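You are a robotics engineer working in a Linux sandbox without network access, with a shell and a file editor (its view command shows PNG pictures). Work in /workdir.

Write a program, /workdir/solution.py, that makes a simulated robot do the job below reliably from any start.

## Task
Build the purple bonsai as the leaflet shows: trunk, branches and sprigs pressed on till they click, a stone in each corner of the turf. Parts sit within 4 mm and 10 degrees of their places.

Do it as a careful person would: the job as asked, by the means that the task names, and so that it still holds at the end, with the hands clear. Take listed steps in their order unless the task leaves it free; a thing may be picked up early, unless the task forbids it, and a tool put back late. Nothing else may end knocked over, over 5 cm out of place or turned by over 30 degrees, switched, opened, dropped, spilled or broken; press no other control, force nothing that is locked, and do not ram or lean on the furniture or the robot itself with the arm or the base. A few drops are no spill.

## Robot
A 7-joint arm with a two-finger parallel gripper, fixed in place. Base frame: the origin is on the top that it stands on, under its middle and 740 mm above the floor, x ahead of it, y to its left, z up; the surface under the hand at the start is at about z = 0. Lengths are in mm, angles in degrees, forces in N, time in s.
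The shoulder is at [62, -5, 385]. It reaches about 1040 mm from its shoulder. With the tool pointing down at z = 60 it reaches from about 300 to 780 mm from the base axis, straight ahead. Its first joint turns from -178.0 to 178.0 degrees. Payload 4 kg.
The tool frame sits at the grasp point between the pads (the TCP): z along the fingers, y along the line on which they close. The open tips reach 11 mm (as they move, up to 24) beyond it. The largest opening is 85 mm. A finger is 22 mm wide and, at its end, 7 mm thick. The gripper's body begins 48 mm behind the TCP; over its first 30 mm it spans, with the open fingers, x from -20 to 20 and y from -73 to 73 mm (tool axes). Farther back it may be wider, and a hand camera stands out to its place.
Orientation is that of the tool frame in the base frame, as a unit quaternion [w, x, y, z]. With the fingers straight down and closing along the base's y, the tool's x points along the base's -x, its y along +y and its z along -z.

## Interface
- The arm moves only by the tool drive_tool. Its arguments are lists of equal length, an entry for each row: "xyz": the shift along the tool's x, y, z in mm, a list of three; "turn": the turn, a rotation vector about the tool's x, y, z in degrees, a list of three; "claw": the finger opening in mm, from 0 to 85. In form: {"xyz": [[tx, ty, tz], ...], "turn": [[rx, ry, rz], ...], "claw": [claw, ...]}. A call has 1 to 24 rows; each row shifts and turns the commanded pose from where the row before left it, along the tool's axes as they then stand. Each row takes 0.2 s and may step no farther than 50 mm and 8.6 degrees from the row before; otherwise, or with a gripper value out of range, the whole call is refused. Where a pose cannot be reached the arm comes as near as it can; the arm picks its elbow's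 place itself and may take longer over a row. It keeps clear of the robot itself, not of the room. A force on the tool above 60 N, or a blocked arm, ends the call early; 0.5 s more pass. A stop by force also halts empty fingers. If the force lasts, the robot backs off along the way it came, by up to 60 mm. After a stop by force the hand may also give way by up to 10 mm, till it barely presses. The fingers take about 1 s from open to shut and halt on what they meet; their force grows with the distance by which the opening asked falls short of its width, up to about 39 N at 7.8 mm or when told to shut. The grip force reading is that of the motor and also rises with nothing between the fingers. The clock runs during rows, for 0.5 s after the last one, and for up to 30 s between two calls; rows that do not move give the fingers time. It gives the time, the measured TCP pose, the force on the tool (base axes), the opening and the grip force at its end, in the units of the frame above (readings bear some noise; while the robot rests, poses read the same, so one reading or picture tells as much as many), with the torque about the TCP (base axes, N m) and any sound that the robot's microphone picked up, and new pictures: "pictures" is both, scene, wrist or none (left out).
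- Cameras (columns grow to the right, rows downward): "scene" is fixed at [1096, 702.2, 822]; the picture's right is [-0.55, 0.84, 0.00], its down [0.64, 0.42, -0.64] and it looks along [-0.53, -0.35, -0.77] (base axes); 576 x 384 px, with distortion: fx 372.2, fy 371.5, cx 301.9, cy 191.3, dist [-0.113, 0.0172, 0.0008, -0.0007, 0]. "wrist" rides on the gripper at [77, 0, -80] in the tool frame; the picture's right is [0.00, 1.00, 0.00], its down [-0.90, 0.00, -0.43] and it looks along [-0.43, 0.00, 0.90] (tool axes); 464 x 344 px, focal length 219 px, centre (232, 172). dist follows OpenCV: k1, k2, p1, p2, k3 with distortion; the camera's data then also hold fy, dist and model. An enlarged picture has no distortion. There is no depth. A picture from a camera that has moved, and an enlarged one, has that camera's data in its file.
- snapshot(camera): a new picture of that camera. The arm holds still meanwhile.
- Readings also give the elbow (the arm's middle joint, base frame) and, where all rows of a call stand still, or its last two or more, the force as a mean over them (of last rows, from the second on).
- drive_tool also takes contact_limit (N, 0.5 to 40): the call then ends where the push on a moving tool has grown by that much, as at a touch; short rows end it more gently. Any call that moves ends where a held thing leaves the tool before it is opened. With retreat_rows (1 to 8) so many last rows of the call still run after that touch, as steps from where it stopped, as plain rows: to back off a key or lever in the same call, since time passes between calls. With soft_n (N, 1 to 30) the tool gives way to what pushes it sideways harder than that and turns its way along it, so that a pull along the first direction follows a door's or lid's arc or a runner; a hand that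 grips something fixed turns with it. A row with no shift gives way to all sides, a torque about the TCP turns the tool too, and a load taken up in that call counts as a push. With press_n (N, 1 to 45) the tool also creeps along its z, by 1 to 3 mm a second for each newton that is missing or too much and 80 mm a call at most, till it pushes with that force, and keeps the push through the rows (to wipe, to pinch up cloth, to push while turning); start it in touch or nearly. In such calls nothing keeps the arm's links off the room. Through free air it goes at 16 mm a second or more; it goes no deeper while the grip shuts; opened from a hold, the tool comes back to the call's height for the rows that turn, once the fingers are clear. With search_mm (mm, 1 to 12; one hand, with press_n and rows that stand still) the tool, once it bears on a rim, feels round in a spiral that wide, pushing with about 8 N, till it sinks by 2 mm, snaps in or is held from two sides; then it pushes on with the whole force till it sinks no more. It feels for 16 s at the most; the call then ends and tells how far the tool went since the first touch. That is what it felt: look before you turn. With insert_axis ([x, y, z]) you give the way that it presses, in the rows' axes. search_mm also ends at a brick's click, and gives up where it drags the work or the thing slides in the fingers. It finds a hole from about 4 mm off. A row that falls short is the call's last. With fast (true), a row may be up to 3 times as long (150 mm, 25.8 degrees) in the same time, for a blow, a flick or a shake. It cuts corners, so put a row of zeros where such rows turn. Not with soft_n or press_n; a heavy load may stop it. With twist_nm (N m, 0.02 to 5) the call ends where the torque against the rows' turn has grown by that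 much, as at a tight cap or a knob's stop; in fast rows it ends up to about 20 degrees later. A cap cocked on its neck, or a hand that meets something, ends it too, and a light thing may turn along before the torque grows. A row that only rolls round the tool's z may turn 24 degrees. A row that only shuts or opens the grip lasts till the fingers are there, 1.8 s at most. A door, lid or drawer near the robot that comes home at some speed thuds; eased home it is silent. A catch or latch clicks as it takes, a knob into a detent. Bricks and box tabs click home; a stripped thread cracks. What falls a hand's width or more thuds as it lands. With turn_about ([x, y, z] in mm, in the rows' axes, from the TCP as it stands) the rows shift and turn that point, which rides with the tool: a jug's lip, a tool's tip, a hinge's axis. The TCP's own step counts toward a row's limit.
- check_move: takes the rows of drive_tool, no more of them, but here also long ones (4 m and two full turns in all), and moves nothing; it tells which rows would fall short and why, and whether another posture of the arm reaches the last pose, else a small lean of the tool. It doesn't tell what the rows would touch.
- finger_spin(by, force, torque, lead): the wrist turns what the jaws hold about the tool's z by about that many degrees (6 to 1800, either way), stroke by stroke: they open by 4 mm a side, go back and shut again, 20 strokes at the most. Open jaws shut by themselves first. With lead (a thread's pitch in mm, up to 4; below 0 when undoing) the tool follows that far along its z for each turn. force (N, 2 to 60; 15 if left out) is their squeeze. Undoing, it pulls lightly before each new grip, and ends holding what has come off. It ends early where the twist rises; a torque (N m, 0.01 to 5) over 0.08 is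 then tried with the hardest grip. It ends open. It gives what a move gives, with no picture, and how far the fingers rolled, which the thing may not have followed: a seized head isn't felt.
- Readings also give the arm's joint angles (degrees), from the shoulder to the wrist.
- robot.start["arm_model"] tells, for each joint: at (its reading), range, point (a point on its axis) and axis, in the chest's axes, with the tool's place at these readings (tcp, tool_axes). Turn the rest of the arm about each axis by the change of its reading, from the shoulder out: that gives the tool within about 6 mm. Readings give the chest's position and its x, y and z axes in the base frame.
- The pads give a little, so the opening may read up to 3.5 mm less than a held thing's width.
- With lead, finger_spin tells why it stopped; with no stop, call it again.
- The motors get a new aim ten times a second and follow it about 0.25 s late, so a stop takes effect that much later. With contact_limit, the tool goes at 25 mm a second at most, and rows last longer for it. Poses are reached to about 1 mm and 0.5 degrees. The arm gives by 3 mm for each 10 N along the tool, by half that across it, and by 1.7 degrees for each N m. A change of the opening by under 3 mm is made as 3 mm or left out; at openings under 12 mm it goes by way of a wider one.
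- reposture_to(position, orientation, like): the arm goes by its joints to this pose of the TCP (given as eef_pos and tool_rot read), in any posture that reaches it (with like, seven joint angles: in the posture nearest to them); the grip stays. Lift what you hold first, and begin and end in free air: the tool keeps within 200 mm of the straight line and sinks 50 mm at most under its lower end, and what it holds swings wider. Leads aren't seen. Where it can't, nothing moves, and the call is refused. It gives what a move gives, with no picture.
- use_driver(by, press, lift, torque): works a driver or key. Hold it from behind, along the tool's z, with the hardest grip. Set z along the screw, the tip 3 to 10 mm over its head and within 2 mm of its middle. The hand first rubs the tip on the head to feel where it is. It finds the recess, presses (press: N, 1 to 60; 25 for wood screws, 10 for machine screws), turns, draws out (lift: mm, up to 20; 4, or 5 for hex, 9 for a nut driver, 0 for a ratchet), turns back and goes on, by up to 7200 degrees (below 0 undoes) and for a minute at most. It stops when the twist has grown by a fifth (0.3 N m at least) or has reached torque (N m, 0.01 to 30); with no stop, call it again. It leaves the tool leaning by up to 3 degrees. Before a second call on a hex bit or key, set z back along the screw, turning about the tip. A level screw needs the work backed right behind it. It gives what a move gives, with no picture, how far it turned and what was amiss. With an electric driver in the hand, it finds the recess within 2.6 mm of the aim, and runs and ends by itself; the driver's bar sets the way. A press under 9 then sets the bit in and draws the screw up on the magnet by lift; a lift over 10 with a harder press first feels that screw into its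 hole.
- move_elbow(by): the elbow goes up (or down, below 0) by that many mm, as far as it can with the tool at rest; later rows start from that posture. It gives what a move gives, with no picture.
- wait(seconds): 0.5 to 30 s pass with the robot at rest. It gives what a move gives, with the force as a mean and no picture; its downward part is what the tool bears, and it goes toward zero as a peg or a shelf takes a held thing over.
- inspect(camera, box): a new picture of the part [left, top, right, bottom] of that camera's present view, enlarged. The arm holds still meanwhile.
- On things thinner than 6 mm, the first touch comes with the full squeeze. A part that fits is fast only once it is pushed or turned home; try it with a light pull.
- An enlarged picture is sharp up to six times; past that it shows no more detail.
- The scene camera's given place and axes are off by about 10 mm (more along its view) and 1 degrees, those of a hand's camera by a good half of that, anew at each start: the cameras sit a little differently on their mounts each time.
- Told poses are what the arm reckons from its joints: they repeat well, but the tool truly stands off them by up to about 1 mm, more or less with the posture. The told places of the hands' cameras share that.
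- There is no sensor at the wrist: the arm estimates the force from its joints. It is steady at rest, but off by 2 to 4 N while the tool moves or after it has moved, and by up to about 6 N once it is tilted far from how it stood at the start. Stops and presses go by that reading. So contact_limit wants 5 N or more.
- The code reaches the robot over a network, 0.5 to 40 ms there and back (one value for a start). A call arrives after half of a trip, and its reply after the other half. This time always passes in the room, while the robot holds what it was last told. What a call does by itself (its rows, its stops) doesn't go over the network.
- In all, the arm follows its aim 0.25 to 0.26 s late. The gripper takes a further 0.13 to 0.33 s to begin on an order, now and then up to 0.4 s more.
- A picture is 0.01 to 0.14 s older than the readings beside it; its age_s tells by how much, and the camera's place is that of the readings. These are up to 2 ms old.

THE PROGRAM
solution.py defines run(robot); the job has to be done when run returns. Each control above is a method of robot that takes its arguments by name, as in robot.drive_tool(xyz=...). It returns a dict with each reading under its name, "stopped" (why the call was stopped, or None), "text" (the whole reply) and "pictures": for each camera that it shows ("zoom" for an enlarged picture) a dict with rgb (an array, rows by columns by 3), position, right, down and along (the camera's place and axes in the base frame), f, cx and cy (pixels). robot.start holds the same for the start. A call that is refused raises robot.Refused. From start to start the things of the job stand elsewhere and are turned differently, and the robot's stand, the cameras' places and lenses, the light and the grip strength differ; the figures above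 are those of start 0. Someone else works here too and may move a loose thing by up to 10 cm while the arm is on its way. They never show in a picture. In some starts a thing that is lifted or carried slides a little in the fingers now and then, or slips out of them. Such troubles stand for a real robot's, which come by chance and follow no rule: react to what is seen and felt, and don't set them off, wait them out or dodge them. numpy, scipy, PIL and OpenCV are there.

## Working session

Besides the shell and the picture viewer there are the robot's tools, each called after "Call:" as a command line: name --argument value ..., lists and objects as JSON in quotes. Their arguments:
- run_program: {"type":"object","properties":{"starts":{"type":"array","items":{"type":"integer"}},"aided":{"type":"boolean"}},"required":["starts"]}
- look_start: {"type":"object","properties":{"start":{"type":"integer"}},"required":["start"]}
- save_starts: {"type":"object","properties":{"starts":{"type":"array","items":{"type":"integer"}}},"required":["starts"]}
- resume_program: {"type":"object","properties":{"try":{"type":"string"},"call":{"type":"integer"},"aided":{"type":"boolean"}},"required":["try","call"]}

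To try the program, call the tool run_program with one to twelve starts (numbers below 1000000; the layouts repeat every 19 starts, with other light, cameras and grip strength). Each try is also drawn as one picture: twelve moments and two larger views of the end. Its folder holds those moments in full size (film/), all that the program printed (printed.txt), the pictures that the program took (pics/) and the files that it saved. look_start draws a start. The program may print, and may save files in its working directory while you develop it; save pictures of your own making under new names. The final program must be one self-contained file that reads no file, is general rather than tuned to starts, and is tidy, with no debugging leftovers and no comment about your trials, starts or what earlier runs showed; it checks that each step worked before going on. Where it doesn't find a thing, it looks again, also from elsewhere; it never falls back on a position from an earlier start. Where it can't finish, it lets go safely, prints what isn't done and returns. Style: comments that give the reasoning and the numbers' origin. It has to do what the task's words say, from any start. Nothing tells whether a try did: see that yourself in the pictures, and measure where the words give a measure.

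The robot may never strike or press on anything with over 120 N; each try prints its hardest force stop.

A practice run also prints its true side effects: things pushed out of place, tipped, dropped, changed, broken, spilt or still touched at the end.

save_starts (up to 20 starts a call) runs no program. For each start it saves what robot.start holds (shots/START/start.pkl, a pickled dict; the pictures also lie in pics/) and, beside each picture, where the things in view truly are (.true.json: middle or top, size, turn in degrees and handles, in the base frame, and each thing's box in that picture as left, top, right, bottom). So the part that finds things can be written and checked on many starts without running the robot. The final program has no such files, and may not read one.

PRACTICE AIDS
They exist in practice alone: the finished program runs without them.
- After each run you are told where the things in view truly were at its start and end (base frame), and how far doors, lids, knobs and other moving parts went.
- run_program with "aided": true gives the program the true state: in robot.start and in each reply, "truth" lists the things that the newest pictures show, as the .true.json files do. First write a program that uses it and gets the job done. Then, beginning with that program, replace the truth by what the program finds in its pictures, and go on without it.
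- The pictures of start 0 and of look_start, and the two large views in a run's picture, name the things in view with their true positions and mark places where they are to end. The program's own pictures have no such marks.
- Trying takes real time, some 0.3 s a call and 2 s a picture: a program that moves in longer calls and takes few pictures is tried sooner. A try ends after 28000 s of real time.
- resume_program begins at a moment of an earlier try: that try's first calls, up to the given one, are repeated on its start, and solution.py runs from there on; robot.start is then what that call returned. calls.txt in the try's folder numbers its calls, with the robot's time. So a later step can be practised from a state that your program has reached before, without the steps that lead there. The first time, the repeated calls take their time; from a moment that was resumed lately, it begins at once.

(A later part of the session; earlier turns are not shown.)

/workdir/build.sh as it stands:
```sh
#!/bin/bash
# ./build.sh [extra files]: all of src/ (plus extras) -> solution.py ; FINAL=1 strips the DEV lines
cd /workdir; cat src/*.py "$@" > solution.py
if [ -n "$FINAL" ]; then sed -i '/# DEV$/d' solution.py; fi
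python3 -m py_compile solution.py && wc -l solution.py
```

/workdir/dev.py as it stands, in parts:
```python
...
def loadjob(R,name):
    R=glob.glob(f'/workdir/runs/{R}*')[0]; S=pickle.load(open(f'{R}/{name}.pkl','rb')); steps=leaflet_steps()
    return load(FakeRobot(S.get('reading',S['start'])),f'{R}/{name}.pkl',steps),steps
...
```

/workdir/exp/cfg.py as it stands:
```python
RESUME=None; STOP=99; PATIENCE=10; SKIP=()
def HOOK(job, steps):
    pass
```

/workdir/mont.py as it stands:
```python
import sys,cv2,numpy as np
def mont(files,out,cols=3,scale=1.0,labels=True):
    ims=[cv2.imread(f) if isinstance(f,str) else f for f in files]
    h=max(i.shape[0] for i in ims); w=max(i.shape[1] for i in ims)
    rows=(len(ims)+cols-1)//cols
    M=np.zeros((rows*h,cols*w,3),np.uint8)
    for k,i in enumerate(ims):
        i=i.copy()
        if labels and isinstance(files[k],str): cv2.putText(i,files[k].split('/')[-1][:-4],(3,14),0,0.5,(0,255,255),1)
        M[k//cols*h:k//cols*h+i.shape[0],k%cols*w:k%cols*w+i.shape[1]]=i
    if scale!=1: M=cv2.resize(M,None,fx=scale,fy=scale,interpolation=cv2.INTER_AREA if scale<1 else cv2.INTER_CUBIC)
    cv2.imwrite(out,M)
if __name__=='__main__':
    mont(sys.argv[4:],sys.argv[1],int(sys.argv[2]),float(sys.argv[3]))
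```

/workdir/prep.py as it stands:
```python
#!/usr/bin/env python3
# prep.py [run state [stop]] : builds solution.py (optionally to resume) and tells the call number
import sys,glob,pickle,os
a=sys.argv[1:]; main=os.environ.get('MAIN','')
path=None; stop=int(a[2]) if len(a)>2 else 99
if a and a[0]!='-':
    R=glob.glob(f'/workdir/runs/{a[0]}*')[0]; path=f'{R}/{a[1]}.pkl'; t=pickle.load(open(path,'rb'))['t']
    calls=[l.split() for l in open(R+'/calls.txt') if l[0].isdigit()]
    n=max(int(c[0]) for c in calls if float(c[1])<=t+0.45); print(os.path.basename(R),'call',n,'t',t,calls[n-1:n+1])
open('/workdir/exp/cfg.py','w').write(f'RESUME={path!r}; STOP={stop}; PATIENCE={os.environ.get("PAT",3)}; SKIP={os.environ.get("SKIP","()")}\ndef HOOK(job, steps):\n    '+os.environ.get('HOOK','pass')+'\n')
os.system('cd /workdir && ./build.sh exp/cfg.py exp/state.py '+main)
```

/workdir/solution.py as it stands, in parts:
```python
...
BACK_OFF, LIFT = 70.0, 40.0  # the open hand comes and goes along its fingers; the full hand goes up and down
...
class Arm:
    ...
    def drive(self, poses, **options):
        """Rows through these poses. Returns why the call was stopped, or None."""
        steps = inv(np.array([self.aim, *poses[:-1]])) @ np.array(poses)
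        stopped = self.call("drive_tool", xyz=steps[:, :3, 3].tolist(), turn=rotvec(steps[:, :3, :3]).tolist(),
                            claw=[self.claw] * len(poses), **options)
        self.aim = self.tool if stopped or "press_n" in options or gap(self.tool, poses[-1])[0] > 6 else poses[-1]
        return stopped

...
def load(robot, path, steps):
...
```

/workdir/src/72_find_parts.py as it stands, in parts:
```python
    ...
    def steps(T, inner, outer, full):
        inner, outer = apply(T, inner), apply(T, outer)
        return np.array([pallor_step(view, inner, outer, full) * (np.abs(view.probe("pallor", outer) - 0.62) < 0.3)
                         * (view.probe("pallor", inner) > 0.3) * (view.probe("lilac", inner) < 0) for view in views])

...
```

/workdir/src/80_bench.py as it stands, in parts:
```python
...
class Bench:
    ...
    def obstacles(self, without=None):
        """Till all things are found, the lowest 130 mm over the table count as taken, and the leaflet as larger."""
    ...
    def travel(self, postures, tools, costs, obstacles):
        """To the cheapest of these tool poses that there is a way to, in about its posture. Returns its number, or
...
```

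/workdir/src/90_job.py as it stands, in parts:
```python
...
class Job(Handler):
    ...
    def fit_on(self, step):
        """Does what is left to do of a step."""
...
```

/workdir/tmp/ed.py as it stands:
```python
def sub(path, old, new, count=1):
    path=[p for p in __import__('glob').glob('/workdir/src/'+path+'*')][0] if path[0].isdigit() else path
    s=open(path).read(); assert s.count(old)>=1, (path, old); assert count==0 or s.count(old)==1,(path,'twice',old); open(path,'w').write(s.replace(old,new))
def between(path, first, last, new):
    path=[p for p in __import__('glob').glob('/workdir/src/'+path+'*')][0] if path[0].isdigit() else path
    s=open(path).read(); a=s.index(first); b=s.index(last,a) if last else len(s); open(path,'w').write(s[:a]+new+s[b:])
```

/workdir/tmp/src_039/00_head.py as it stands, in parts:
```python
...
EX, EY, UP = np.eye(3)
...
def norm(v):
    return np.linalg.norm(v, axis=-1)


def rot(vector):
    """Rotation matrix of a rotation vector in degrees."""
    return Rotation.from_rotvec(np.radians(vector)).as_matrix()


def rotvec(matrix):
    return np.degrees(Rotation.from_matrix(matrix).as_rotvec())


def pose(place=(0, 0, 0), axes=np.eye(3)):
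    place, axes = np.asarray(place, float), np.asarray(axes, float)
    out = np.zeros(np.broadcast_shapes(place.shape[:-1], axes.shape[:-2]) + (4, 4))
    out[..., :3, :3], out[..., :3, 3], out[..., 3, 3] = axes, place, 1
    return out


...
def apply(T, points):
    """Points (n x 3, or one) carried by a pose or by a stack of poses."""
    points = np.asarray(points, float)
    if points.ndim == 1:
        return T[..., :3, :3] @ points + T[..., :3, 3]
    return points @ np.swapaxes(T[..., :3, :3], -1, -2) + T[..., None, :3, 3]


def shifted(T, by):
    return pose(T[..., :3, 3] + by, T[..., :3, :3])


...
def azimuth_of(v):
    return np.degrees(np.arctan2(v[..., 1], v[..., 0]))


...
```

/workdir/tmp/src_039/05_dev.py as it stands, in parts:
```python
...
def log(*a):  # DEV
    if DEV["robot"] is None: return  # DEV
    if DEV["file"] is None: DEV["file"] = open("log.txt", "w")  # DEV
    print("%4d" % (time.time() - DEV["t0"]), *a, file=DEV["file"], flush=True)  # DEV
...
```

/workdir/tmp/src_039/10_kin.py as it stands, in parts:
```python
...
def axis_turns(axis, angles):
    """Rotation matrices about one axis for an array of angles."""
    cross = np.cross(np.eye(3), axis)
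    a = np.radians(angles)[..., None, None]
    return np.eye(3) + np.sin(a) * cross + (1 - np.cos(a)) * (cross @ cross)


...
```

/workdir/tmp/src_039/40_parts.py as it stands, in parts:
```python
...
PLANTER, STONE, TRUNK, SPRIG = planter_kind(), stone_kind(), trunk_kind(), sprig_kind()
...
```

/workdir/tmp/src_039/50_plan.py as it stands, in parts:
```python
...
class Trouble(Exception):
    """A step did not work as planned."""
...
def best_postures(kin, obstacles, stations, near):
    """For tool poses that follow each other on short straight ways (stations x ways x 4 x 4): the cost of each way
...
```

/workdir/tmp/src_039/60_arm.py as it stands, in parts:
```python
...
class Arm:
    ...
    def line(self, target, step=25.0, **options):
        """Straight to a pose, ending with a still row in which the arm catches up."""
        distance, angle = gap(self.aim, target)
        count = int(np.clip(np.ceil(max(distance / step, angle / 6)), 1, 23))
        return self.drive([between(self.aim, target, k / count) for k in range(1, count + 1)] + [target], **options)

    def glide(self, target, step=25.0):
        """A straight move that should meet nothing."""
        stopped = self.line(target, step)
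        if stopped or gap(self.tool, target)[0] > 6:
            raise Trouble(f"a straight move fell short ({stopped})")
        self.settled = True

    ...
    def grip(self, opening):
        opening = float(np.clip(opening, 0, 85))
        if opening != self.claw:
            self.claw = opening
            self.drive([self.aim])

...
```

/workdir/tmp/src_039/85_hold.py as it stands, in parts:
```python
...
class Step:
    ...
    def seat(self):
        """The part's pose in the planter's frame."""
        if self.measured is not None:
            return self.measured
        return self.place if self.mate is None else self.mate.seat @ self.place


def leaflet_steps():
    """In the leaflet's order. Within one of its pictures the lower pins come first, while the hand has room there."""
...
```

```bash
cd /workdir && cat > exp/x_yaw.py <<'EOF'
def spy(job, names):
    arm, call = job.arm, job.arm.call
    def spied(control, **k):
        r = call(control, **k)
        if control == "drive_tool":
            T = arm.robot.snapshot(camera="scene").get("truth") or []
            T = T["things"] if isinstance(T, dict) else T
            log("   SPY", [(t["name"][:8], t["centre"], t["yaw"], t["tilt"]) for t in T if any(n in t["name"] for n in names)])
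        return r
    arm.call = spied
def yaw_test(job, steps):
    spy(job, ("trunk", "planter"))
    job.fit_on(steps[4])
    arm = job.arm
    # a light sideways push on the yellow collar with shut fingers
    seat = job.planter.pose @ steps[4].seat
    for side in (-1, 1):
        tools = seat @ pose([42, side * 27, 78 + 22], rot(180 * EX))[None] @ pose(axes=axis_turns(UP, np.array([0., 180.])))
        ob = job.obstacles()
        arm.grip(0)
        cost, q = best_postures(job.kin, ob, [shifted(tools, 120 * UP)], arm.joints)
        k = job.travel(q, shifted(tools, 120 * UP), cost, ob)
        arm.glide(tools[k], 10)
        log("PUSH", side)
        arm.line(shifted(tools[k], -side * 14 * seat[:3, 1]), 1, contact_limit=5)
        arm.line(tools[k], 3)
        arm.line(shifted(tools[k], 120 * UP), 10)
    raise Trouble("end")
EOF
MAIN=exp/x_yaw.py HOOK='
    try: yaw_test(job, steps)
    except Exception: log(traceback.format_exc())
    steps.clear(); job.build = lambda s: None; job.leave = lambda: None' ./prep.py 040_start120 set5 4; cat exp/cfg.py
```

```text
2893 solution.py
040_start120 call 292 t 457.3 [['292', '457.3', 's', 'drive_tool'], ['293', '458.5', 's', 'drive_tool']]
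RESUME='/workdir/runs/040_start120/set5.pkl'; STOP=4; PATIENCE=3; SKIP=()
def HOOK(job, steps):
    
    try: yaw_test(job, steps)
    except Exception: log(traceback.format_exc())
    steps.clear(); job.build = lambda s: None; job.leave = lambda: None
```

Call:
resume_program --try "040_start120" --call 292 --aided true

```text
start 120: the program ran to its end; ended at 525 s after 58 calls; force stops 0; side effects: none; picture: runs/041_start120/film.png
truly, at the start (base frame, mm): tree planter middle [537.0, -198.0, 41.0], turned 135.0 degrees; marble stone middle [496.0, -11.0, 10.0], turned 170.0 degrees; marble stone middle [641.0, -94.0, 10.0], turned 35.0 degrees; marble stone middle [407.0, -282.0, 10.0], turned 3.0 degrees; marble stone middle [588.0, -54.0, 10.0], turned 151.0 degrees; wrapped trunk middle [813.0, -563.0, 43.0], turned -160.0 degrees; long branch middle [815.0, -431.0, 50.0], turned 125.0 degrees; short branch middle [905.0, -298.0, 33.0], turned 167.0 degrees; forked branch middle [607.0, -412.0, 25.0], turned 12.0 degrees; round sprig middle [401.0, -97.0, 21.0], turned 109.0 degrees; round sprig middle [544.0, 57.0, 21.0], turned -31.0 degrees; round sprig middle [426.0, 243.0, 21.0], turned 59.0 degrees; round sprig middle [443.0, 47.0, 35.0], turned -13.0 degrees; round sprig middle [363.0, 260.0, 21.0], turned 161.0 degrees; round sprig middle [226.0, -81.0, 21.0], turned 80.0 degrees; round sprig middle [322.0, 6.0, 36.0], turned -40.0 degrees
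truly, at the end (base frame, mm): tree planter middle [537.0, -198.0, 41.0], turned 135.0 degrees; marble stone middle [461.0, -169.0, 66.0], turned 135.0 degrees; marble stone middle [614.0, -227.0, 66.0], turned 134.0 degrees; marble stone middle [566.0, -274.0, 66.0], turned 137.0 degrees; marble stone middle [508.0, -123.0, 66.0], turned 136.0 degrees; wrapped trunk middle [531.0, -216.0, 153.0], turned 132.0 degrees; long branch middle [814.0, -431.0, 50.0], turned 125.0 degrees; short branch middle [905.0, -298.0, 33.0], turned 167.0 degrees; forked branch middle [607.0, -412.0, 25.0], turned 12.0 degrees; round sprig middle [401.0, -97.0, 21.0], turned 109.0 degrees; round sprig middle [544.0, 57.0, 21.0], turned -31.0 degrees; round sprig middle [426.0, 243.0, 21.0], turned 59.0 degrees; round sprig middle [443.0, 47.0, 35.0], turned -13.0 degrees; round sprig middle [363.0, 260.0, 21.0], turned 161.0 degrees; round sprig middle [226.0, -81.0, 21.0], turned 80.0 degrees; round sprig middle [322.0, 6.0, 36.0], turned -40.0 degrees
0 left, 0 mishaps
```

```bash
cd /workdir && grep -v "reposture_to\|  dq\|picture\|route\|wait " runs/041_start120/log.txt | sed 's/joints allow[^|]*//; s/insert_axis[^}]*//' | cut -c1-200
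```

```text
 291 STATE set5 t 457.3
 291 presses [1.2 1.2 1.2 1.2] 37
 291 drive_tool {} -> t459 [452.0, -191.8, 203.3] F[1.6, 1.9, -2.1] w12.9 
 292    SPY [('tree pla', [537.0, -198.0, 41.0], 135.0, 0), ('wrapped ', [531.0, -216.0, 154.0], 132.0, 0)]
 297 drive_tool {} -> t468 [553.1, -197.0, 274.6] F[0.3, 2.1, 0.8] w12.9 
 297    SPY [('tree pla', [537.0, -198.0, 41.0], 135.0, 0), ('wrapped ', [531.0, -216.0, 154.0], 132.0, 0)]
 298 drive_tool {'contact_limit': 10} -> t469 [553.5, -197.4, 259.5] F[0.4, 1.1, 0.6] w12.9 
 299    SPY [('tree pla', [537.0, -198.0, 41.0], 135.0, 0), ('wrapped ', [531.0, -216.0, 154.0], 132.0, 0)]
 300 drive_tool {} -> t471 [553.5, -197.4, 259.6] F[0.4, 1.1, 0.5] w8.0 
 300    SPY [('tree pla', [537.0, -198.0, 41.0], 135.0, 0), ('wrapped ', [531.0, -216.0, 154.0], 132.0, 0)]
 301 drive_tool {'press_n': 8, '} -> t472 [553.8, -196.9, 255.0] F[-0.7, 1.6, 7.3] w8.0 
 302    SPY [('tree pla', [537.0, -198.0, 41.0], 135.0, 0), ('wrapped ', [532.0, -216.0, 154.0], 132.0, 0)]
 303 drive_tool {} -> t474 [554.2, -197.2, 255.2] F[-0.7, 2.0, 6.9] w4.9 
 304    SPY [('tree pla', [537.0, -198.0, 41.0], 135.0, 0), ('wrapped ', [532.0, -216.0, 154.0], 132.0, 0)]
 306 drive_tool {'press_n': 8, '} -> t475 [554.2, -197.2, 255.2] F[-0.6, 2.1, 7.9] w4.9 
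 306    SPY [('tree pla', [537.0, -198.0, 41.0], 135.0, 0), ('wrapped ', [532.0, -216.0, 154.0], 132.0, 0)]
 306 pressed 8 12.0 [0. 0. 0.]
 308 drive_tool {'press_n': 14, '} -> t476 [553.5, -196.9, 254.1] F[-2.7, 2.8, 13.4] w4.9 | heard: snap
 308    SPY [('tree pla', [537.0, -198.0, 41.0], 135.0, 0), ('wrapped ', [531.0, -216.0, 153.0], 132.0, 0)]
 308 pressed 14 10.9 [0. 0. 0.]
 309 drive_tool {} -> t477 [553.3, -196.9, 254.1] F[-1.7, 1.7, 7.9] w4.9 
 310    SPY [('tree pla', [537.0, -198.0, 41.0], 135.0, 0), ('wrapped ', [531.0, -216.0, 153.0], 132.0, 0)]
 311 drive_tool {} -> t478 [553.3, -196.9, 254.1] F[-0.5, 1.1, 4.0] w4.9 
 312    SPY [('tree pla', [537.0, -198.0, 41.0], 135.0, 0), ('wrapped ', [531.0, -216.0, 153.0], 132.0, 0)]
 313 drive_tool {} -> t480 [553.2, -196.9, 253.9] F[0.1, 1.0, -0.5] w12.9 
 313    SPY [('tree pla', [537.0, -198.0, 41.0], 135.0, 0), ('wrapped ', [531.0, -216.0, 153.0], 132.0, 0)]
 314 drive_tool {} -> t481 [553.1, -197.0, 322.5] F[1.1, 1.2, -0.7] w12.9 
 315    SPY [('tree pla', [537.0, -198.0, 41.0], 135.0, 0), ('wrapped ', [531.0, -216.0, 153.0], 132.0, 0)]
 320 check [-0.3 -0.3  0. ] [ 0.1 -0.4 -2.5] match 0.49 0.89 presence 0.94 base [-0.5 -0.2 -0.1]
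 320    truth [531.0, -216.0, 153.0] 132.0 0 err [ 1.4 -0.8 -0. ] az 133 tilt 0
 321 tune scene [12.9 -6.7 -6. ] match 0.59 322
 322 drive_tool {} -> t494 [490.8, -222.0, 303.1] F[1.5, 0.1, -1.1] w0.0 
 322    SPY [('tree pla', [537.0, -198.0, 41.0], 135.0, 0), ('wrapped ', [531.0, -216.0, 153.0], 132.0, 0)]
 328 drive_tool {} -> t504 [537.4, -157.8, 164.3] F[0.0, -0.2, 1.3] w0.0 
 329    SPY [('tree pla', [537.0, -198.0, 41.0], 135.0, 0), ('wrapped ', [531.0, -216.0, 153.0], 132.0, 0)]
 329 PUSH -1
 331 drive_tool {'contact_limit': 5} -> t507 [530.2, -163.8, 164.3] F[1.5, 1.6, 0.3] w0.0 | stopped in row 13: the force on the tool changed by as much as was asked; the commanded pose now lies on the
 331    SPY [('tree pla', [537.0, -198.0, 41.0], 135.0, 0), ('wrapped ', [531.0, -216.0, 153.0], 132.0, 0)]
 332 drive_tool {} -> t509 [537.1, -157.2, 164.1] F[-1.2, -1.0, -0.4] w0.0 
 333    SPY [('tree pla', [537.0, -198.0, 41.0], 135.0, 0), ('wrapped ', [531.0, -216.0, 153.0], 132.0, 0)]
 335 drive_tool {} -> t512 [536.8, -156.5, 284.2] F[-0.4, 0.7, -1.4] w0.0 
 335    SPY [('tree pla', [537.0, -198.0, 41.0], 135.0, 0), ('wrapped ', [531.0, -216.0, 153.0], 132.0, 0)]
 338 drive_tool {} -> t517 [497.3, -193.9, 164.1] F[0.6, 0.7, 1.0] w0.0 
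 338    SPY [('tree pla', [537.0, -198.0, 41.0], 135.0, 0), ('wrapped ', [531.0, -216.0, 153.0], 132.0, 0)]
 338 PUSH 1
 340 drive_tool {'contact_limit': 5} -> t520 [505.8, -186.0, 164.7] F[-1.4, -2.1, 0.2] w0.0 
 341    SPY [('tree pla', [537.0, -198.0, 41.0], 135.0, 0), ('wrapped ', [531.0, -216.0, 153.0], 132.0, 0)]
 342 drive_tool {} -> t522 [496.7, -194.5, 163.9] F[3.0, 1.5, -0.1] w0.0 
 343    SPY [('tree pla', [537.0, -198.0, 41.0], 135.0, 0), ('wrapped ', [531.0, -216.0, 153.0], 132.0, 0)]
 345 drive_tool {} -> t525 [496.7, -194.3, 284.5] F[1.0, 1.4, -1.4] w0.0 
 345    SPY [('tree pla', [537.0, -198.0, 41.0], 135.0, 0), ('wrapped ', [531.0, -216.0, 153.0], 132.0, 0)]
 345 Traceback (most recent call last):
  File "solution.py", line 2834, in HOOK
    try: yaw_test(job, steps)
         ~~~~~~~~^^^^^^^^^^^^
  File "solution.py", line 2893, in yaw_test
    raise Trouble("end")
<run_path>.Trouble: end
```

```bash
cd /workdir && ls runs/039_start100 runs/039_start100/film | head -50; cat runs/039_start100/printed.txt; ls start0 start0/pics; ls runs/039_start100/pics | tail -4
```

```text
runs/039_start100:
calls.txt
film
film.png
pics
printed.txt
solution.py

runs/039_start100/film:
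00_0s.png
01_48s.png
02_93s.png
03_171s.png
04_270s.png
05_412s.png
06_634s.png
07_824s.png
08_1015s.png
09_1186s.png
10_1464s.png
11_1796s.png
The bonsai is built.
start0:
pics

start0/pics:
000_scene.json
000_scene.png
000_wrist.json
000_wrist.png
980_zoom.json
980_zoom.png
999_zoom.json
999_zoom.png
```

View /workdir/start0/pics/000_scene.png

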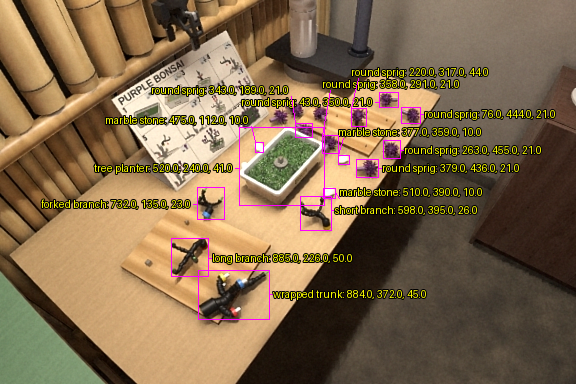

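```bash
cd /workdir && cat > tmp/t47.py <<'EOF'
import sys; sys.path.insert(0,'/workdir')
from dev import *
for R in sorted(glob.glob('/workdir/runs/03[2-8]_*')+glob.glob('/workdir/runs/040_*')):
    name=os.path.basename(R)
    if not os.path.exists(R+'/done7.pkl'): continue
    try: job,steps=loadjob(name,'done7')
    except Exception as e: continue
    nom=leaflet_steps()
    d=[norm(apply(s.seat,[0,0,30])-apply(n.seat,[0,0,30])) for s,n in zip(steps[8:],nom[8:])]
    yaw=[rotvec(s.seat[:3,:3]@n.seat[:3,:3].T)[2] for s,n in zip(steps[4:8],nom[4:8])]
    print(name,'yaws vs planter',np.round(yaw,1),'max sprig off %.1f'%max(d))
EOF
python tmp/t47.py
```

```text
032_start28 yaws vs planter [-0.  -1.2  1.2 -0.1] max sprig off 3.4
032_start29 yaws vs planter [-0.1  0.1  1.8 -0.1] max sprig off 3.2
032_start31 yaws vs planter [-0.  -0.1 -0.1  0. ] max sprig off 1.1
032_start35 yaws vs planter [-0.6 -0.1  0.2 -0.4] max sprig off 3.0
032_start36 yaws vs planter [ 0.2 -0.   0.1 -0.4] max sprig off 1.0
033_start23 yaws vs planter [-0.4 -1.2 -0.4  0.1] max sprig off 3.8
033_start45 yaws vs planter [-0.1 -0.3 -0.4  0.1] max sprig off 1.4
033_start48 yaws vs planter [-0.4 -1.8 -1.4 -2. ] max sprig off 4.8
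033_start54 yaws vs planter [0.2 0.3 0.  0.4] max sprig off 1.8
034_start25 yaws vs planter [-0.7 -1.2 -0.9  0. ] max sprig off 2.6
034_start37 yaws vs planter [ 0.  -0.6 -0.3 -0.3] max sprig off 2.0
034_start46 yaws vs planter [1.3 1.1 1.3 1.2] max sprig off 4.2
034_start49 yaws vs planter [ 0.7 -0.1  0.3  0.6] max sprig off 1.8
034_start51 yaws vs planter [1.2 0.5 1.2 1. ] max sprig off 9.1
034_start52 yaws vs planter [ 0.1 -0.4 -0.6 -0.6] max sprig off 1.7
035_start51 yaws vs planter [1.2 0.7 0.6 1. ] max sprig off 2.4
037_start53 yaws vs planter [0.9 0.4 0.9 0.4] max sprig off 2.2
037_start56 yaws vs planter [ 0.7 -0.5  1.7  0.7] max sprig off 2.0
037_start61 yaws vs planter [ 0.5 -0.5  0.2  0.4] max sprig off 1.8
037_start67 yaws vs planter [ 0.  -0.7  0.9 -1.7] max sprig off 2.0
037_start70 yaws vs planter [-0.4 -0.3  2.3  0.1] max sprig off 2.8
037_start73 yaws vs planter [0.4 0.4 0.3 0.3] max sprig off 1.6
038_start62 yaws vs planter [1.  1.1 1.3 1.4] max sprig off 4.7
038_start72 yaws vs planter [ 0.8 -0.1  0.9  1. ] max sprig off 2.3
038_start76 yaws vs planter [-0.4 -0.6 -0.1 -0.7] max sprig off 2.1
038_start78 yaws vs planter [ 0.5  0.5  0.8 -0.1] max sprig off 1.4
038_start79 yaws vs planter [0.8 0.2 0.6 1. ] max sprig off 2.2
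038_start89 yaws vs planter [ 0.1 -0.5 -0.4  0.3] max sprig off 1.8
040_start101 yaws vs planter [ 0.   0.  -0.1  0.1] max sprig off 1.3
040_start120 yaws vs planter [-2.2 -2.7 -2.1 -2. ] max sprig off 6.3
```

```bash
cd /workdir && cat > tmp/t47.py <<'EOF'
import sys; sys.path.insert(0,'/workdir')
from dev import *
for R in sorted(glob.glob('/workdir/runs/03[2-8]_*')+glob.glob('/workdir/runs/040_*')):
    name=os.path.basename(R)
    if not os.path.exists(R+'/done7.pkl'): continue
    try: job,steps=loadjob(name,'done7')
    except Exception as e: continue
    nom=leaflet_steps()
    D=[apply(s.seat,[0,0,30])-apply(n.seat,[0,0,30]) for s,n in zip(steps[8:],nom[8:])]; k=np.argmax(norm(np.array(D)))
    if norm(D[k])<2.5: continue
    print(name,steps[8+k].name,D[k].round(1))
    for s,n in zip(steps[4:8],nom[4:8]): print('     ',s.name[:5],(s.seat-n.seat)[:3,3].round(1),rotvec(s.seat[:3,:3]@n.seat[:3,:3].T).round(1))
EOF
python tmp/t47.py; sed -n 120,156p src/40_parts.py
```

```text
032_start28 sprig 1 on the long branch [0.  3.3 0.7]
      trunk [0.1 0.1 0.1] [ 0.1 -0.1 -0. ]
      long  [-0.2  1.   0.4] [-0.2  0.2 -1.2]
      short [-0.1 -0.9  0.2] [-0.1  0.2  1.2]
      forke [-0.1  0.3  0.5] [-0.  -0.1 -0.1]
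032_start29 sprig 1 on the short branch [ 0.8  2.9 -1.1]
      trunk [-0.4 -0.2  0.1] [-0.3 -0.  -0.1]
      long  [-0.   0.3  0. ] [0.2 0.1 0.1]
      short [ 0.2 -0.  -0.4] [-0.2  0.5  1.8]
      forke [-0.6  0.4 -0.3] [-0.1 -0.2 -0.1]
032_start35 sprig 1 on the short branch [ 1.5 -0.  -2.5]
      trunk [-0.4  1.2 -0.5] [ 0.4 -0.5 -0.6]
      long  [-0.9  1.2 -1.6] [ 1.  -0.3 -0.1]
      short [ 0.6 -0.4 -1.4] [-0.1  0.8  0.2]
      forke [-0.3  1.  -1.1] [ 0.1 -0.8 -0.4]
033_start23 sprig 1 on the long branch [0.2 3.7 1. ]
      trunk [ 0.1 -0.1  0.3] [-0.1 -0.3 -0.4]
      long  [0.1 0.7 0.9] [-0.6  0.  -1.2]
      short [ 0.  -0.7  0.4] [-0.1  0.4 -0.4]
      forke [-0.   0.5  0.3] [-0.  -0.2  0.1]
033_start48 sprig 1 on the long branch [0.1 4.7 0.7]
      trunk [-0.1 -0.5 -0.3] [-0.  -0.5 -0.4]
      long  [-0.5  0.9 -0.1] [-0.5  0.5 -1.8]
      short [-0.5 -1.6 -0.4] [ 0.3  0.1 -1.4]
      forke [ 0.2 -0.4 -0.1] [ 0.1 -0.2 -2. ]
034_start25 sprig 1 on the long branch [-0.1  2.5  0.4]
      trunk [ 0.1 -0.   0.3] [ 0.  -0.1 -0.7]
      long  [0.  0.7 0.6] [ 0.1 -0.1 -1.2]
      short [ 0.2 -1.1  0.1] [ 0.1  0.1 -0.9]
      forke [0.1 0.2 0.6] [ 0.1 -0.   0. ]
034_start46 sprig 1 on the forked branch [-4.1 -0.1  0.9]
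      trunk [-1.1  0.1  0.3] [ 0.  -0.1  1.3]
      long  [-1.  -0.5  0.8] [-0.   0.   1.1]
      short [-1.   0.4  0.6] [-0.2  0.1  1.3]
      forke [-2.4 -0.   0.9] [ 0.  -0.1  1.2]
034_start51 sprig 3 on the long branch [-7.8  2.6 -3.9]
      trunk [ 0.  -0.5  0.2] [-0.2 -0.1  1.2]
      long  [-0.3 -0.1  1.8] [-2.1 -4.6  0.5]
      short [0.2 0.3 0.6] [-0.2 -0.1  1.2]
      forke [-1.4 -0.1  0.9] [-0.  -0.2  1. ]
037_start70 sprig 1 on the short branch [ 0.1  2.8 -0.2]
      trunk [-0.2 -0.4  0.1] [-0.1  0.1 -0.4]
      long  [0.  0.4 0.5] [-0.2  0.  -0.3]
      short [-0.3 -0.6  0.4] [-0.1  0.4  2.3]
      forke [-0.3  0.1  0.6] [-0.2 -0.2  0.1]
038_start62 sprig 1 on the forked branch [-4.6 -0.5 -0.5]
      trunk [-0.3 -0.2 -0.3] [ 0.2 -0.4  1. ]
      long  [-0.  -0.3 -0.1] [-0.   0.4  1.1]
      short [-0.4  0.   0.1] [ 0.2 -0.3  1.3]
      forke [-2.2 -0.8 -0.2] [-0.2 -0.4  1.4]
040_start120 sprig 1 on the long branch [-0.3  6.2  0.8]
      trunk [-0.4 -0.3  0.1] [ 0.1 -0.3 -2.2]
      long  [-0.8  1.4  0.4] [-0.1  0.3 -2.7]
      short [-0.8 -2.3  0.8] [ 0.2 -0.1 -2.1]
      forke [ 0.5 -0.3  0.1] [-0.2 -0.3 -2. ]
    def propped(self):
        """On a bare top a branch rolls over. With its main limb on a board's edge it stands on its socket, leaning by
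        under 10 degrees. This is that pose, with the origin under the point that bears on the board."""
        for lean in np.arange(0, 15, 0.25):
            T = nudged(np.eye(4), [0, 0, 0, 0, lean, 0], 10.4 * EX)
            x, y, z, radius = min(placed_balls(T, chain_balls(self.shape.limbs[0])), key=lambda ball: ball[2] - ball[3])
            if z - radius < BOARD_TOP:
                return shifted(T, [-x, -y, 0])


def twig_solids(x, y, z):
    """A twig's end: a black cup with its top at z, and the green pin on it."""
    return [("green", drum(x, y, z, z + PIN_LENGTH, 2.35, count=16)), ("black", drum(x, y, z - 7.8, z, 4.35, 5.75, 16))]


def twig_balls(x, y, z):
    return np.vstack([chain_balls([(x, y, z, 2.4), (x, y, z + PIN_LENGTH - 2, 2.4)], 3), [x, y, z - 3.5, 6]])


def limb_holds(limbs):
    return [(*ball[:3], round(ball[3])) for limb in limbs for ball in chain_balls(limb, 9)[1:] if ball[3] > 3]


def branch_kind(name, colour, limbs, pins):
    """Held by its socket, a branch takes the press straight along the peg. Held by its main limb, it can only be set
    on the peg, and best with the socket near by and on the hand camera's side."""
    solids = [(colour, drum(0, 0, 0, 10.2, 10.37)), ("black", drum(0, 0, 10.2, 25, 10.15))]
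    balls = [drum_balls(0, 0, 0, 25, 10.3)] + [chain_balls(limb) for limb in limbs] + [twig_balls(*pin) for pin in pins]
    holds = limb_holds(limbs) + [(0, 0, z, 10.5) for z in (6, 10, 14, 18)] + [(x, y, z - 3, 5.5) for x, y, z in pins]
    firm = grips_on([0, 0, 15], UP, 21, 0)
    for before, ball, after in zip(*(np.array(limbs[0])[k:] for k in range(3))):
        if 15 < ball[0] < 62:
            firm += [(tool, width, cost + 2.0 * (tool[0, 0] > 0))
                     for tool, width, cost in grips_on(ball[:3], (after - before)[:3], 12, 2.5 + ball[0] / 30, (8,))]
    return Kind(name, Shape(solids + [s for pin in pins for s in twig_solids(*pin)], limbs), balls, firm, holds,
                presses_on([2, 0, 25], 13, (0, 180), np.arange(-18, 19, 3)), pins=pins, collars={colour: (0, 0, 5)})
```

```bash
cd /workdir && grep -n "def azimuth_of" -A4 src/00_head.py && cat > tmp/e1.py <<'EOF'
from ed import *
sub('85','''        """The part's pose in the planter's frame."""
        if self.measured is not None:
            return self.measured
        return self.place if self.mate is None else self.mate.seat @ self.place
''','''        """The part's pose in the planter's frame. Each degree of the trunk's turn would put the outermost pin 2.4 mm
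        off (140 mm from the trunk's peg, 100 from its branch's), so the branches use their own play to turn back."""
        if self.measured is not None:
            return self.measured
        if self.mate is None:
            return self.place
        back = np.clip(-1.4 * azimuth_of(self.mate.seat[:3, 0]), -2, 2) if self.mate.kind is TRUNK else 0
        return self.mate.seat @ self.place @ pose(axes=rot(back * UP))
''')
EOF
cd tmp && python e1.py && cd .. && PAT=4 HOOK='job.leave = lambda: None' ./prep.py 040_start120 done4 7
```

```text
89:def azimuth_of(v):
90-    return np.degrees(np.arctan2(v[..., 1], v[..., 0]))
91-
92-
93-def angle_between(a, b):
2866 solution.py
040_start120 call 317 t 492.8 [['317', '493.0', 's', 'inspect'], ['318', '495.4', 's', 'reposture_to']]
```

Call:
resume_program --try "040_start120" --call 317

```text
start 120: the program ran to its end; ended at 903 s after 267 calls; force stops 0; side effects: none; picture: runs/042_start120/film.png
truly, at the start (base frame, mm): tree planter middle [537.0, -198.0, 41.0], turned 135.0 degrees; marble stone middle [496.0, -11.0, 10.0], turned 170.0 degrees; marble stone middle [641.0, -94.0, 10.0], turned 35.0 degrees; marble stone middle [407.0, -282.0, 10.0], turned 3.0 degrees; marble stone middle [588.0, -54.0, 10.0], turned 151.0 degrees; wrapped trunk middle [813.0, -563.0, 43.0], turned -160.0 degrees; long branch middle [815.0, -431.0, 50.0], turned 125.0 degrees; short branch middle [905.0, -298.0, 33.0], turned 167.0 degrees; forked branch middle [607.0, -412.0, 25.0], turned 12.0 degrees; round sprig middle [401.0, -97.0, 21.0], turned 109.0 degrees; round sprig middle [544.0, 57.0, 21.0], turned -31.0 degrees; round sprig middle [426.0, 243.0, 21.0], turned 59.0 degrees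; round sprig middle [443.0, 47.0, 35.0], turned -13.0 degrees; round sprig middle [363.0, 260.0, 21.0], turned 161.0 degrees; round sprig middle [226.0, -81.0, 21.0], turned 80.0 degrees; round sprig middle [322.0, 6.0, 36.0], turned -40.0 degrees
truly, at the end (base frame, mm): tree planter middle [538.0, -198.0, 41.0], turned 135.0 degrees; marble stone middle [461.0, -170.0, 66.0], turned 135.0 degrees; marble stone middle [615.0, -227.0, 66.0], turned 134.0 degrees; marble stone middle [566.0, -274.0, 66.0], turned 137.0 degrees; marble stone middle [508.0, -123.0, 66.0], turned 136.0 degrees; wrapped trunk middle [531.0, -216.0, 153.0], turned 132.0 degrees; long branch middle [605.0, -269.0, 163.0], turned 134.0 degrees; short branch middle [488.0, -146.0, 182.0], turned 135.0 degrees; forked branch middle [491.0, -259.0, 203.0], turned 134.0 degrees; round sprig middle [401.0, -97.0, 21.0], turned 109.0 degrees; round sprig middle [544.0, 57.0, 21.0], turned -31.0 degrees; round sprig middle [426.0, 243.0, 21.0], turned 59.0 degrees; round sprig middle [443.0, 47.0, 35.0], turned -13.0 degrees; round sprig middle [363.0, 260.0, 21.0], turned 161.0 degrees; round sprig middle [226.0, -81.0, 21.0], turned 80.0 degrees; round sprig middle [322.0, 6.0, 36.0], turned -40.0 degrees
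10 left, 0 mishaps
```

```bash
cd /workdir && grep "=====\|check\|aimed\|touch at\|pressed\|snap\|presses" runs/042_start120/log.txt | sed 's/joints allow[^|]*//; s/insert_axis[^}]*//' | cut -c1-170
```

```text
  30 ===== long branch
 135 aimed [ 0.  0. -0.]
 138 touch at [ 0.3  0.6 11.2]
 144 pressed 9 5.0 [0. 0. 0.]
 146 pressed 13 5.0 [ 0.3 -0.2  0. ]
 148 pressed 17 4.9 [-0.5  0.   0. ]
 150 pressed 22 4.8 [-1.2  0.2  0. ]
 152 drive_tool {'press_n': 28, '} -> t616 [574.3, -238.2, 157.0] F[-7.5, 6.1, 26.6] w20.9 | heard: snap
 152 pressed 28 3.3 [-1.6  0.2  0. ]
 169 check [0.2 0.6 0.7] [ 0.   0.6 -0.5] match 0.63 0.54 presence 0.98 base [ 0.1  0.5 -0.1]
 170 ===== short branch
 273 aimed [0. 0. 0.]
 278 touch at [0.2 0.2 2.5]
 282 pressed 9 4.7 [0. 0. 0.]
 284 pressed 13 4.6 [-0.6  0.2  0. ]
 286 drive_tool {'press_n': 17, '} -> t758 [513.7, -170.6, 178.0] F[-2.2, 3.8, 15.2] w20.9 | heard: snap
 286 pressed 17 3.6 [-1.6  0.6  0. ]
 301 check [ 0.4 -0.5 -0.3] [0.  0.6 0.6] match 0.59 0.57 presence 1.00 base [-0.1 -0.6  0.2]
 302 ===== forked branch
 385 aimed [0. 0. 0.]
 389 touch at [ 0.1 -0.3 10. ]
 394 pressed 9 4.5 [0. 0. 0.]
 396 pressed 13 3.7 [-0.6  0.2  0. ]
 398 pressed 17 3.6 [-1.6  0.7  0. ]
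 399 pressed 22 3.5 [-2.4  1.   0. ]
 401 drive_tool {'press_n': 28, '} -> t884 [519.7, -231.4, 199.9] F[-3.4, -0.7, 27.8] w20.9 | heard: snap
 401 pressed 28 2.2 [-3.1  1.4  0. ]
 414 check [-0.1  0.2 -0.1] [-0.3  0.  -0.6] match 0.65 0.69 presence 0.79 base [ 0.2 -0.1 -0.2]
```

```bash
cd /workdir && awk '/===== long/,/STATE done7/' runs/040_start120/log.txt | grep "snap\|presses" | sed 's/joints allow[^|]*//; s/insert_axis[^}]*//' | cut -c1-170
cat > exp/x_drop.py <<'EOF'
def dropper(job, plan):
    """plan: step name -> where ('lineup' = 8 mm over the peg, 'approach' = LIFT over it, 'side' = 25 mm aside)"""
    arm, line_up, bring = job.arm, job.line_up, job.bring
    now = {}
    def drop():
        log("FORCED DROP", now["step"].name)
        arm.grip(arm.opening + 12); arm.call("wait", seconds=0.6)
        arm.drive([arm.aim @ pose([0, 0, -25])]); arm.grip(0)
    def lined(step, place):
        r = line_up(step, place)
        if plan.get(step.name) == "lineup":
            del plan[step.name]; drop()
        return r
    def approach(step, costs, f=job.approach):
        now["step"] = step
        def brought(*a, **k):
            r = bring(*a, **k)
            how = plan.get(step.name)
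            if how in ("approach", "side"):
                del plan[step.name]
                if how == "side": arm.glide(shifted(arm.aim, np.array([20., 15, 20])))
                drop()
            return r
        job.bring = brought
        try: return f(step, costs)
        finally: job.bring = bring
    job.line_up, job.approach = lined, approach
EOF
MAIN=exp/x_drop.py PAT=14 HOOK='
    start = int(round(robot_key(DEV["start"]))) % 2
    names = [s.name for s in steps]
    dropper(job, [{"trunk": "lineup", "long branch": "lineup", "short branch": "approach", names[8]: "lineup"}, {"trunk": "approach", "forked branch": "lineup", "long branch": "side", names[9]: "approach"}][start])' ./prep.py - - 10; cat >> solution.py <<'EOF'
def robot_key(start): return float(start["eef_pos"][0] > THRESH)
THRESH = 0
EOF
python - <<'EOF'
import pickle
for s in (101,120): print(pickle.load(open(f'/workdir/runs/040_start{s}/bench.pkl','rb'))['start']['eef_pos'])
EOF
```

```text
 479 drive_tool {'press_n': 22, '} -> t616 [574.4, -238.5, 157.6] F[-3.5, 3.1, 21.0] w20.9 | heard: snap
 598 drive_tool {'press_n': 17, '} -> t754 [514.3, -170.4, 177.7] F[-0.8, 0.9, 15.3] w20.9 | heard: snap
 718 drive_tool {'press_n': 22, '} -> t881 [518.3, -231.0, 199.5] F[-2.2, 1.5, 20.7] w20.9 | heard: snap
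2896 solution.py
[490.4, 73.3, 340.5]
[524.9, -73.2, 351.6]
```

```bash
cd /workdir && python - <<'EOF'
import pickle
for s in (2,11,14,15): print(s,pickle.load(open(f'/workdir/shots/{s}/start.pkl','rb'))['eef_pos'])
EOF
```

```text
2 [341.1, 274.2, 300.0]
11 [484.1, 323.5, 266.8]
14 [377.1, 374.5, 306.8]
15 [543.1, -6.8, 324.5]
```

```bash
cd /workdir && sed -i 's/^THRESH = 0/THRESH = 450/' solution.py && tail -3 solution.py
```

```text
    job.line_up, job.approach = lined, approach
def robot_key(start): return float(start["eef_pos"][0] > THRESH)
THRESH = 450
```

Call:
run_program --starts '[2,11]'

```text
start 2: the program ran to its end; ended at 2065 s after 1299 calls; force stops 0; side effects: none; picture: runs/043_start2/film.png
truly, at the start (base frame, mm): tree planter middle [526.0, 242.0, 41.0], turned -178.0 degrees; marble stone middle [486.0, 99.0, 10.0], turned -130.0 degrees; marble stone middle [434.0, 369.0, 10.0], turned -76.0 degrees; marble stone middle [585.0, 423.0, 10.0], turned 152.0 degrees; marble stone middle [654.0, 403.0, 10.0], turned 111.0 degrees; wrapped trunk middle [976.0, 302.0, 43.0], turned -33.0 degrees; long branch middle [869.0, 257.0, 50.0], turned -168.0 degrees; short branch middle [823.0, 359.0, 49.0], turned -168.0 degrees; forked branch middle [846.0, 130.0, 33.0], turned -70.0 degrees; round sprig middle [286.0, 101.0, 21.0], turned 56.0 degrees; round sprig middle [503.0, 400.0, 21.0], turned -137.0 degrees; round sprig middle [364.0, 199.0, 21.0], turned -147.0 degrees; round sprig middle [237.0, 210.0, 35.0], turned 59.0 degrees; round sprig middle [68.0, 440.0, 21.0], turned -58.0 degrees; round sprig middle [194.0, 466.0, 21.0], turned -13.0 degrees; round sprig middle [339.0, 402.0, 21.0], turned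 84.0 degrees
truly, at the end (base frame, mm): tree planter middle [526.0, 242.0, 41.0], turned -178.0 degrees; marble stone middle [453.0, 207.0, 66.0], turned -174.0 degrees; marble stone middle [601.0, 211.0, 66.0], turned -177.0 degrees; marble stone middle [600.0, 278.0, 66.0], turned -179.0 degrees; marble stone middle [452.0, 273.0, 66.0], turned -179.0 degrees; wrapped trunk middle [535.0, 226.0, 153.0], turned -179.0 degrees; long branch middle [624.0, 244.0, 163.0], turned -178.0 degrees; short branch middle [455.0, 241.0, 182.0], turned -178.0 degrees; forked branch middle [541.0, 167.0, 203.0], turned -178.0 degrees; round sprig middle [286.0, 100.0, 21.0], turned 54.0 degrees; round sprig middle [572.0, 176.0, 255.0], turned -166.0 degrees; round sprig middle [354.0, 98.0, 21.0], turned 115.0 degrees; round sprig middle [510.0, 169.0, 259.0], turned 165.0 degrees; round sprig middle [68.0, 440.0, 21.0], turned -58.0 degrees; round sprig middle [194.0, 466.0, 21.0], turned -13.0 degrees; round sprig middle [542.0, 129.0, 240.0], turned -136.0 degrees
8 left, 10 mishaps

start 11: the program ran to its end; ended at 2132 s after 1332 calls; force stops 0; side effects: none; picture: runs/043_start11/film.png
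truly, at the start (base frame, mm): tree planter middle [489.0, 189.0, 41.0], turned -126.0 degrees; marble stone middle [685.0, 443.0, 10.0], turned -83.0 degrees; marble stone middle [313.0, 252.0, 10.0], turned 64.0 degrees; marble stone middle [567.0, 389.0, 10.0], turned -75.0 degrees; marble stone middle [343.0, 467.0, 10.0], turned -126.0 degrees; wrapped trunk middle [909.0, 99.0, 34.0], turned -39.0 degrees; long branch middle [779.0, 247.0, 50.0], turned -177.0 degrees; short branch middle [821.0, 386.0, 33.0], turned -98.0 degrees; forked branch middle [715.0, 130.0, 33.0], turned -42.0 degrees; round sprig middle [-50.0, 246.0, 21.0], turned -159.0 degrees; round sprig middle [325.0, 329.0, 21.0], turned 5.0 degrees; round sprig middle [-1.0, 395.0, 21.0], turned -178.0 degrees; round sprig middle [514.0, 461.0, 21.0], turned -77.0 degrees; round sprig middle [167.0, 268.0, 35.0], turned 82.0 degrees; round sprig middle [327.0, 134.0, 21.0], turned -5.0 degrees; round sprig middle [70.0, 423.0, 21.0], turned -33.0 degrees
truly, at the end (base frame, mm): tree planter middle [523.0, 149.0, 41.0], turned -115.0 degrees; marble stone middle [524.0, 69.0, 66.0], turned -121.0 degrees; marble stone middle [463.0, 97.0, 66.0], turned -120.0 degrees; marble stone middle [527.0, 230.0, 66.0], turned -115.0 degrees; marble stone middle [586.0, 202.0, 66.0], turned -118.0 degrees; wrapped trunk middle [542.0, 150.0, 153.0], turned -115.0 degrees; long branch middle [566.0, 237.0, 163.0], turned -116.0 degrees; short branch middle [493.0, 84.0, 182.0], turned -115.0 degrees; forked branch middle [597.0, 128.0, 203.0], turned -115.0 degrees; round sprig middle [-50.0, 246.0, 21.0], turned -159.0 degrees; round sprig middle [796.0, 9.0, 21.0], turned -91.0 degrees; round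 sprig middle [313.0, 311.0, 21.0], turned 58.0 degrees; round sprig middle [514.0, 461.0, 21.0], turned -77.0 degrees; round sprig middle [632.0, 112.0, 240.0], turned 65.0 degrees; round sprig middle [419.0, 61.0, 21.0], turned 14.0 degrees; round sprig middle [581.0, 102.0, 259.0], turned 57.0 degrees
8 left, 13 mishaps
```

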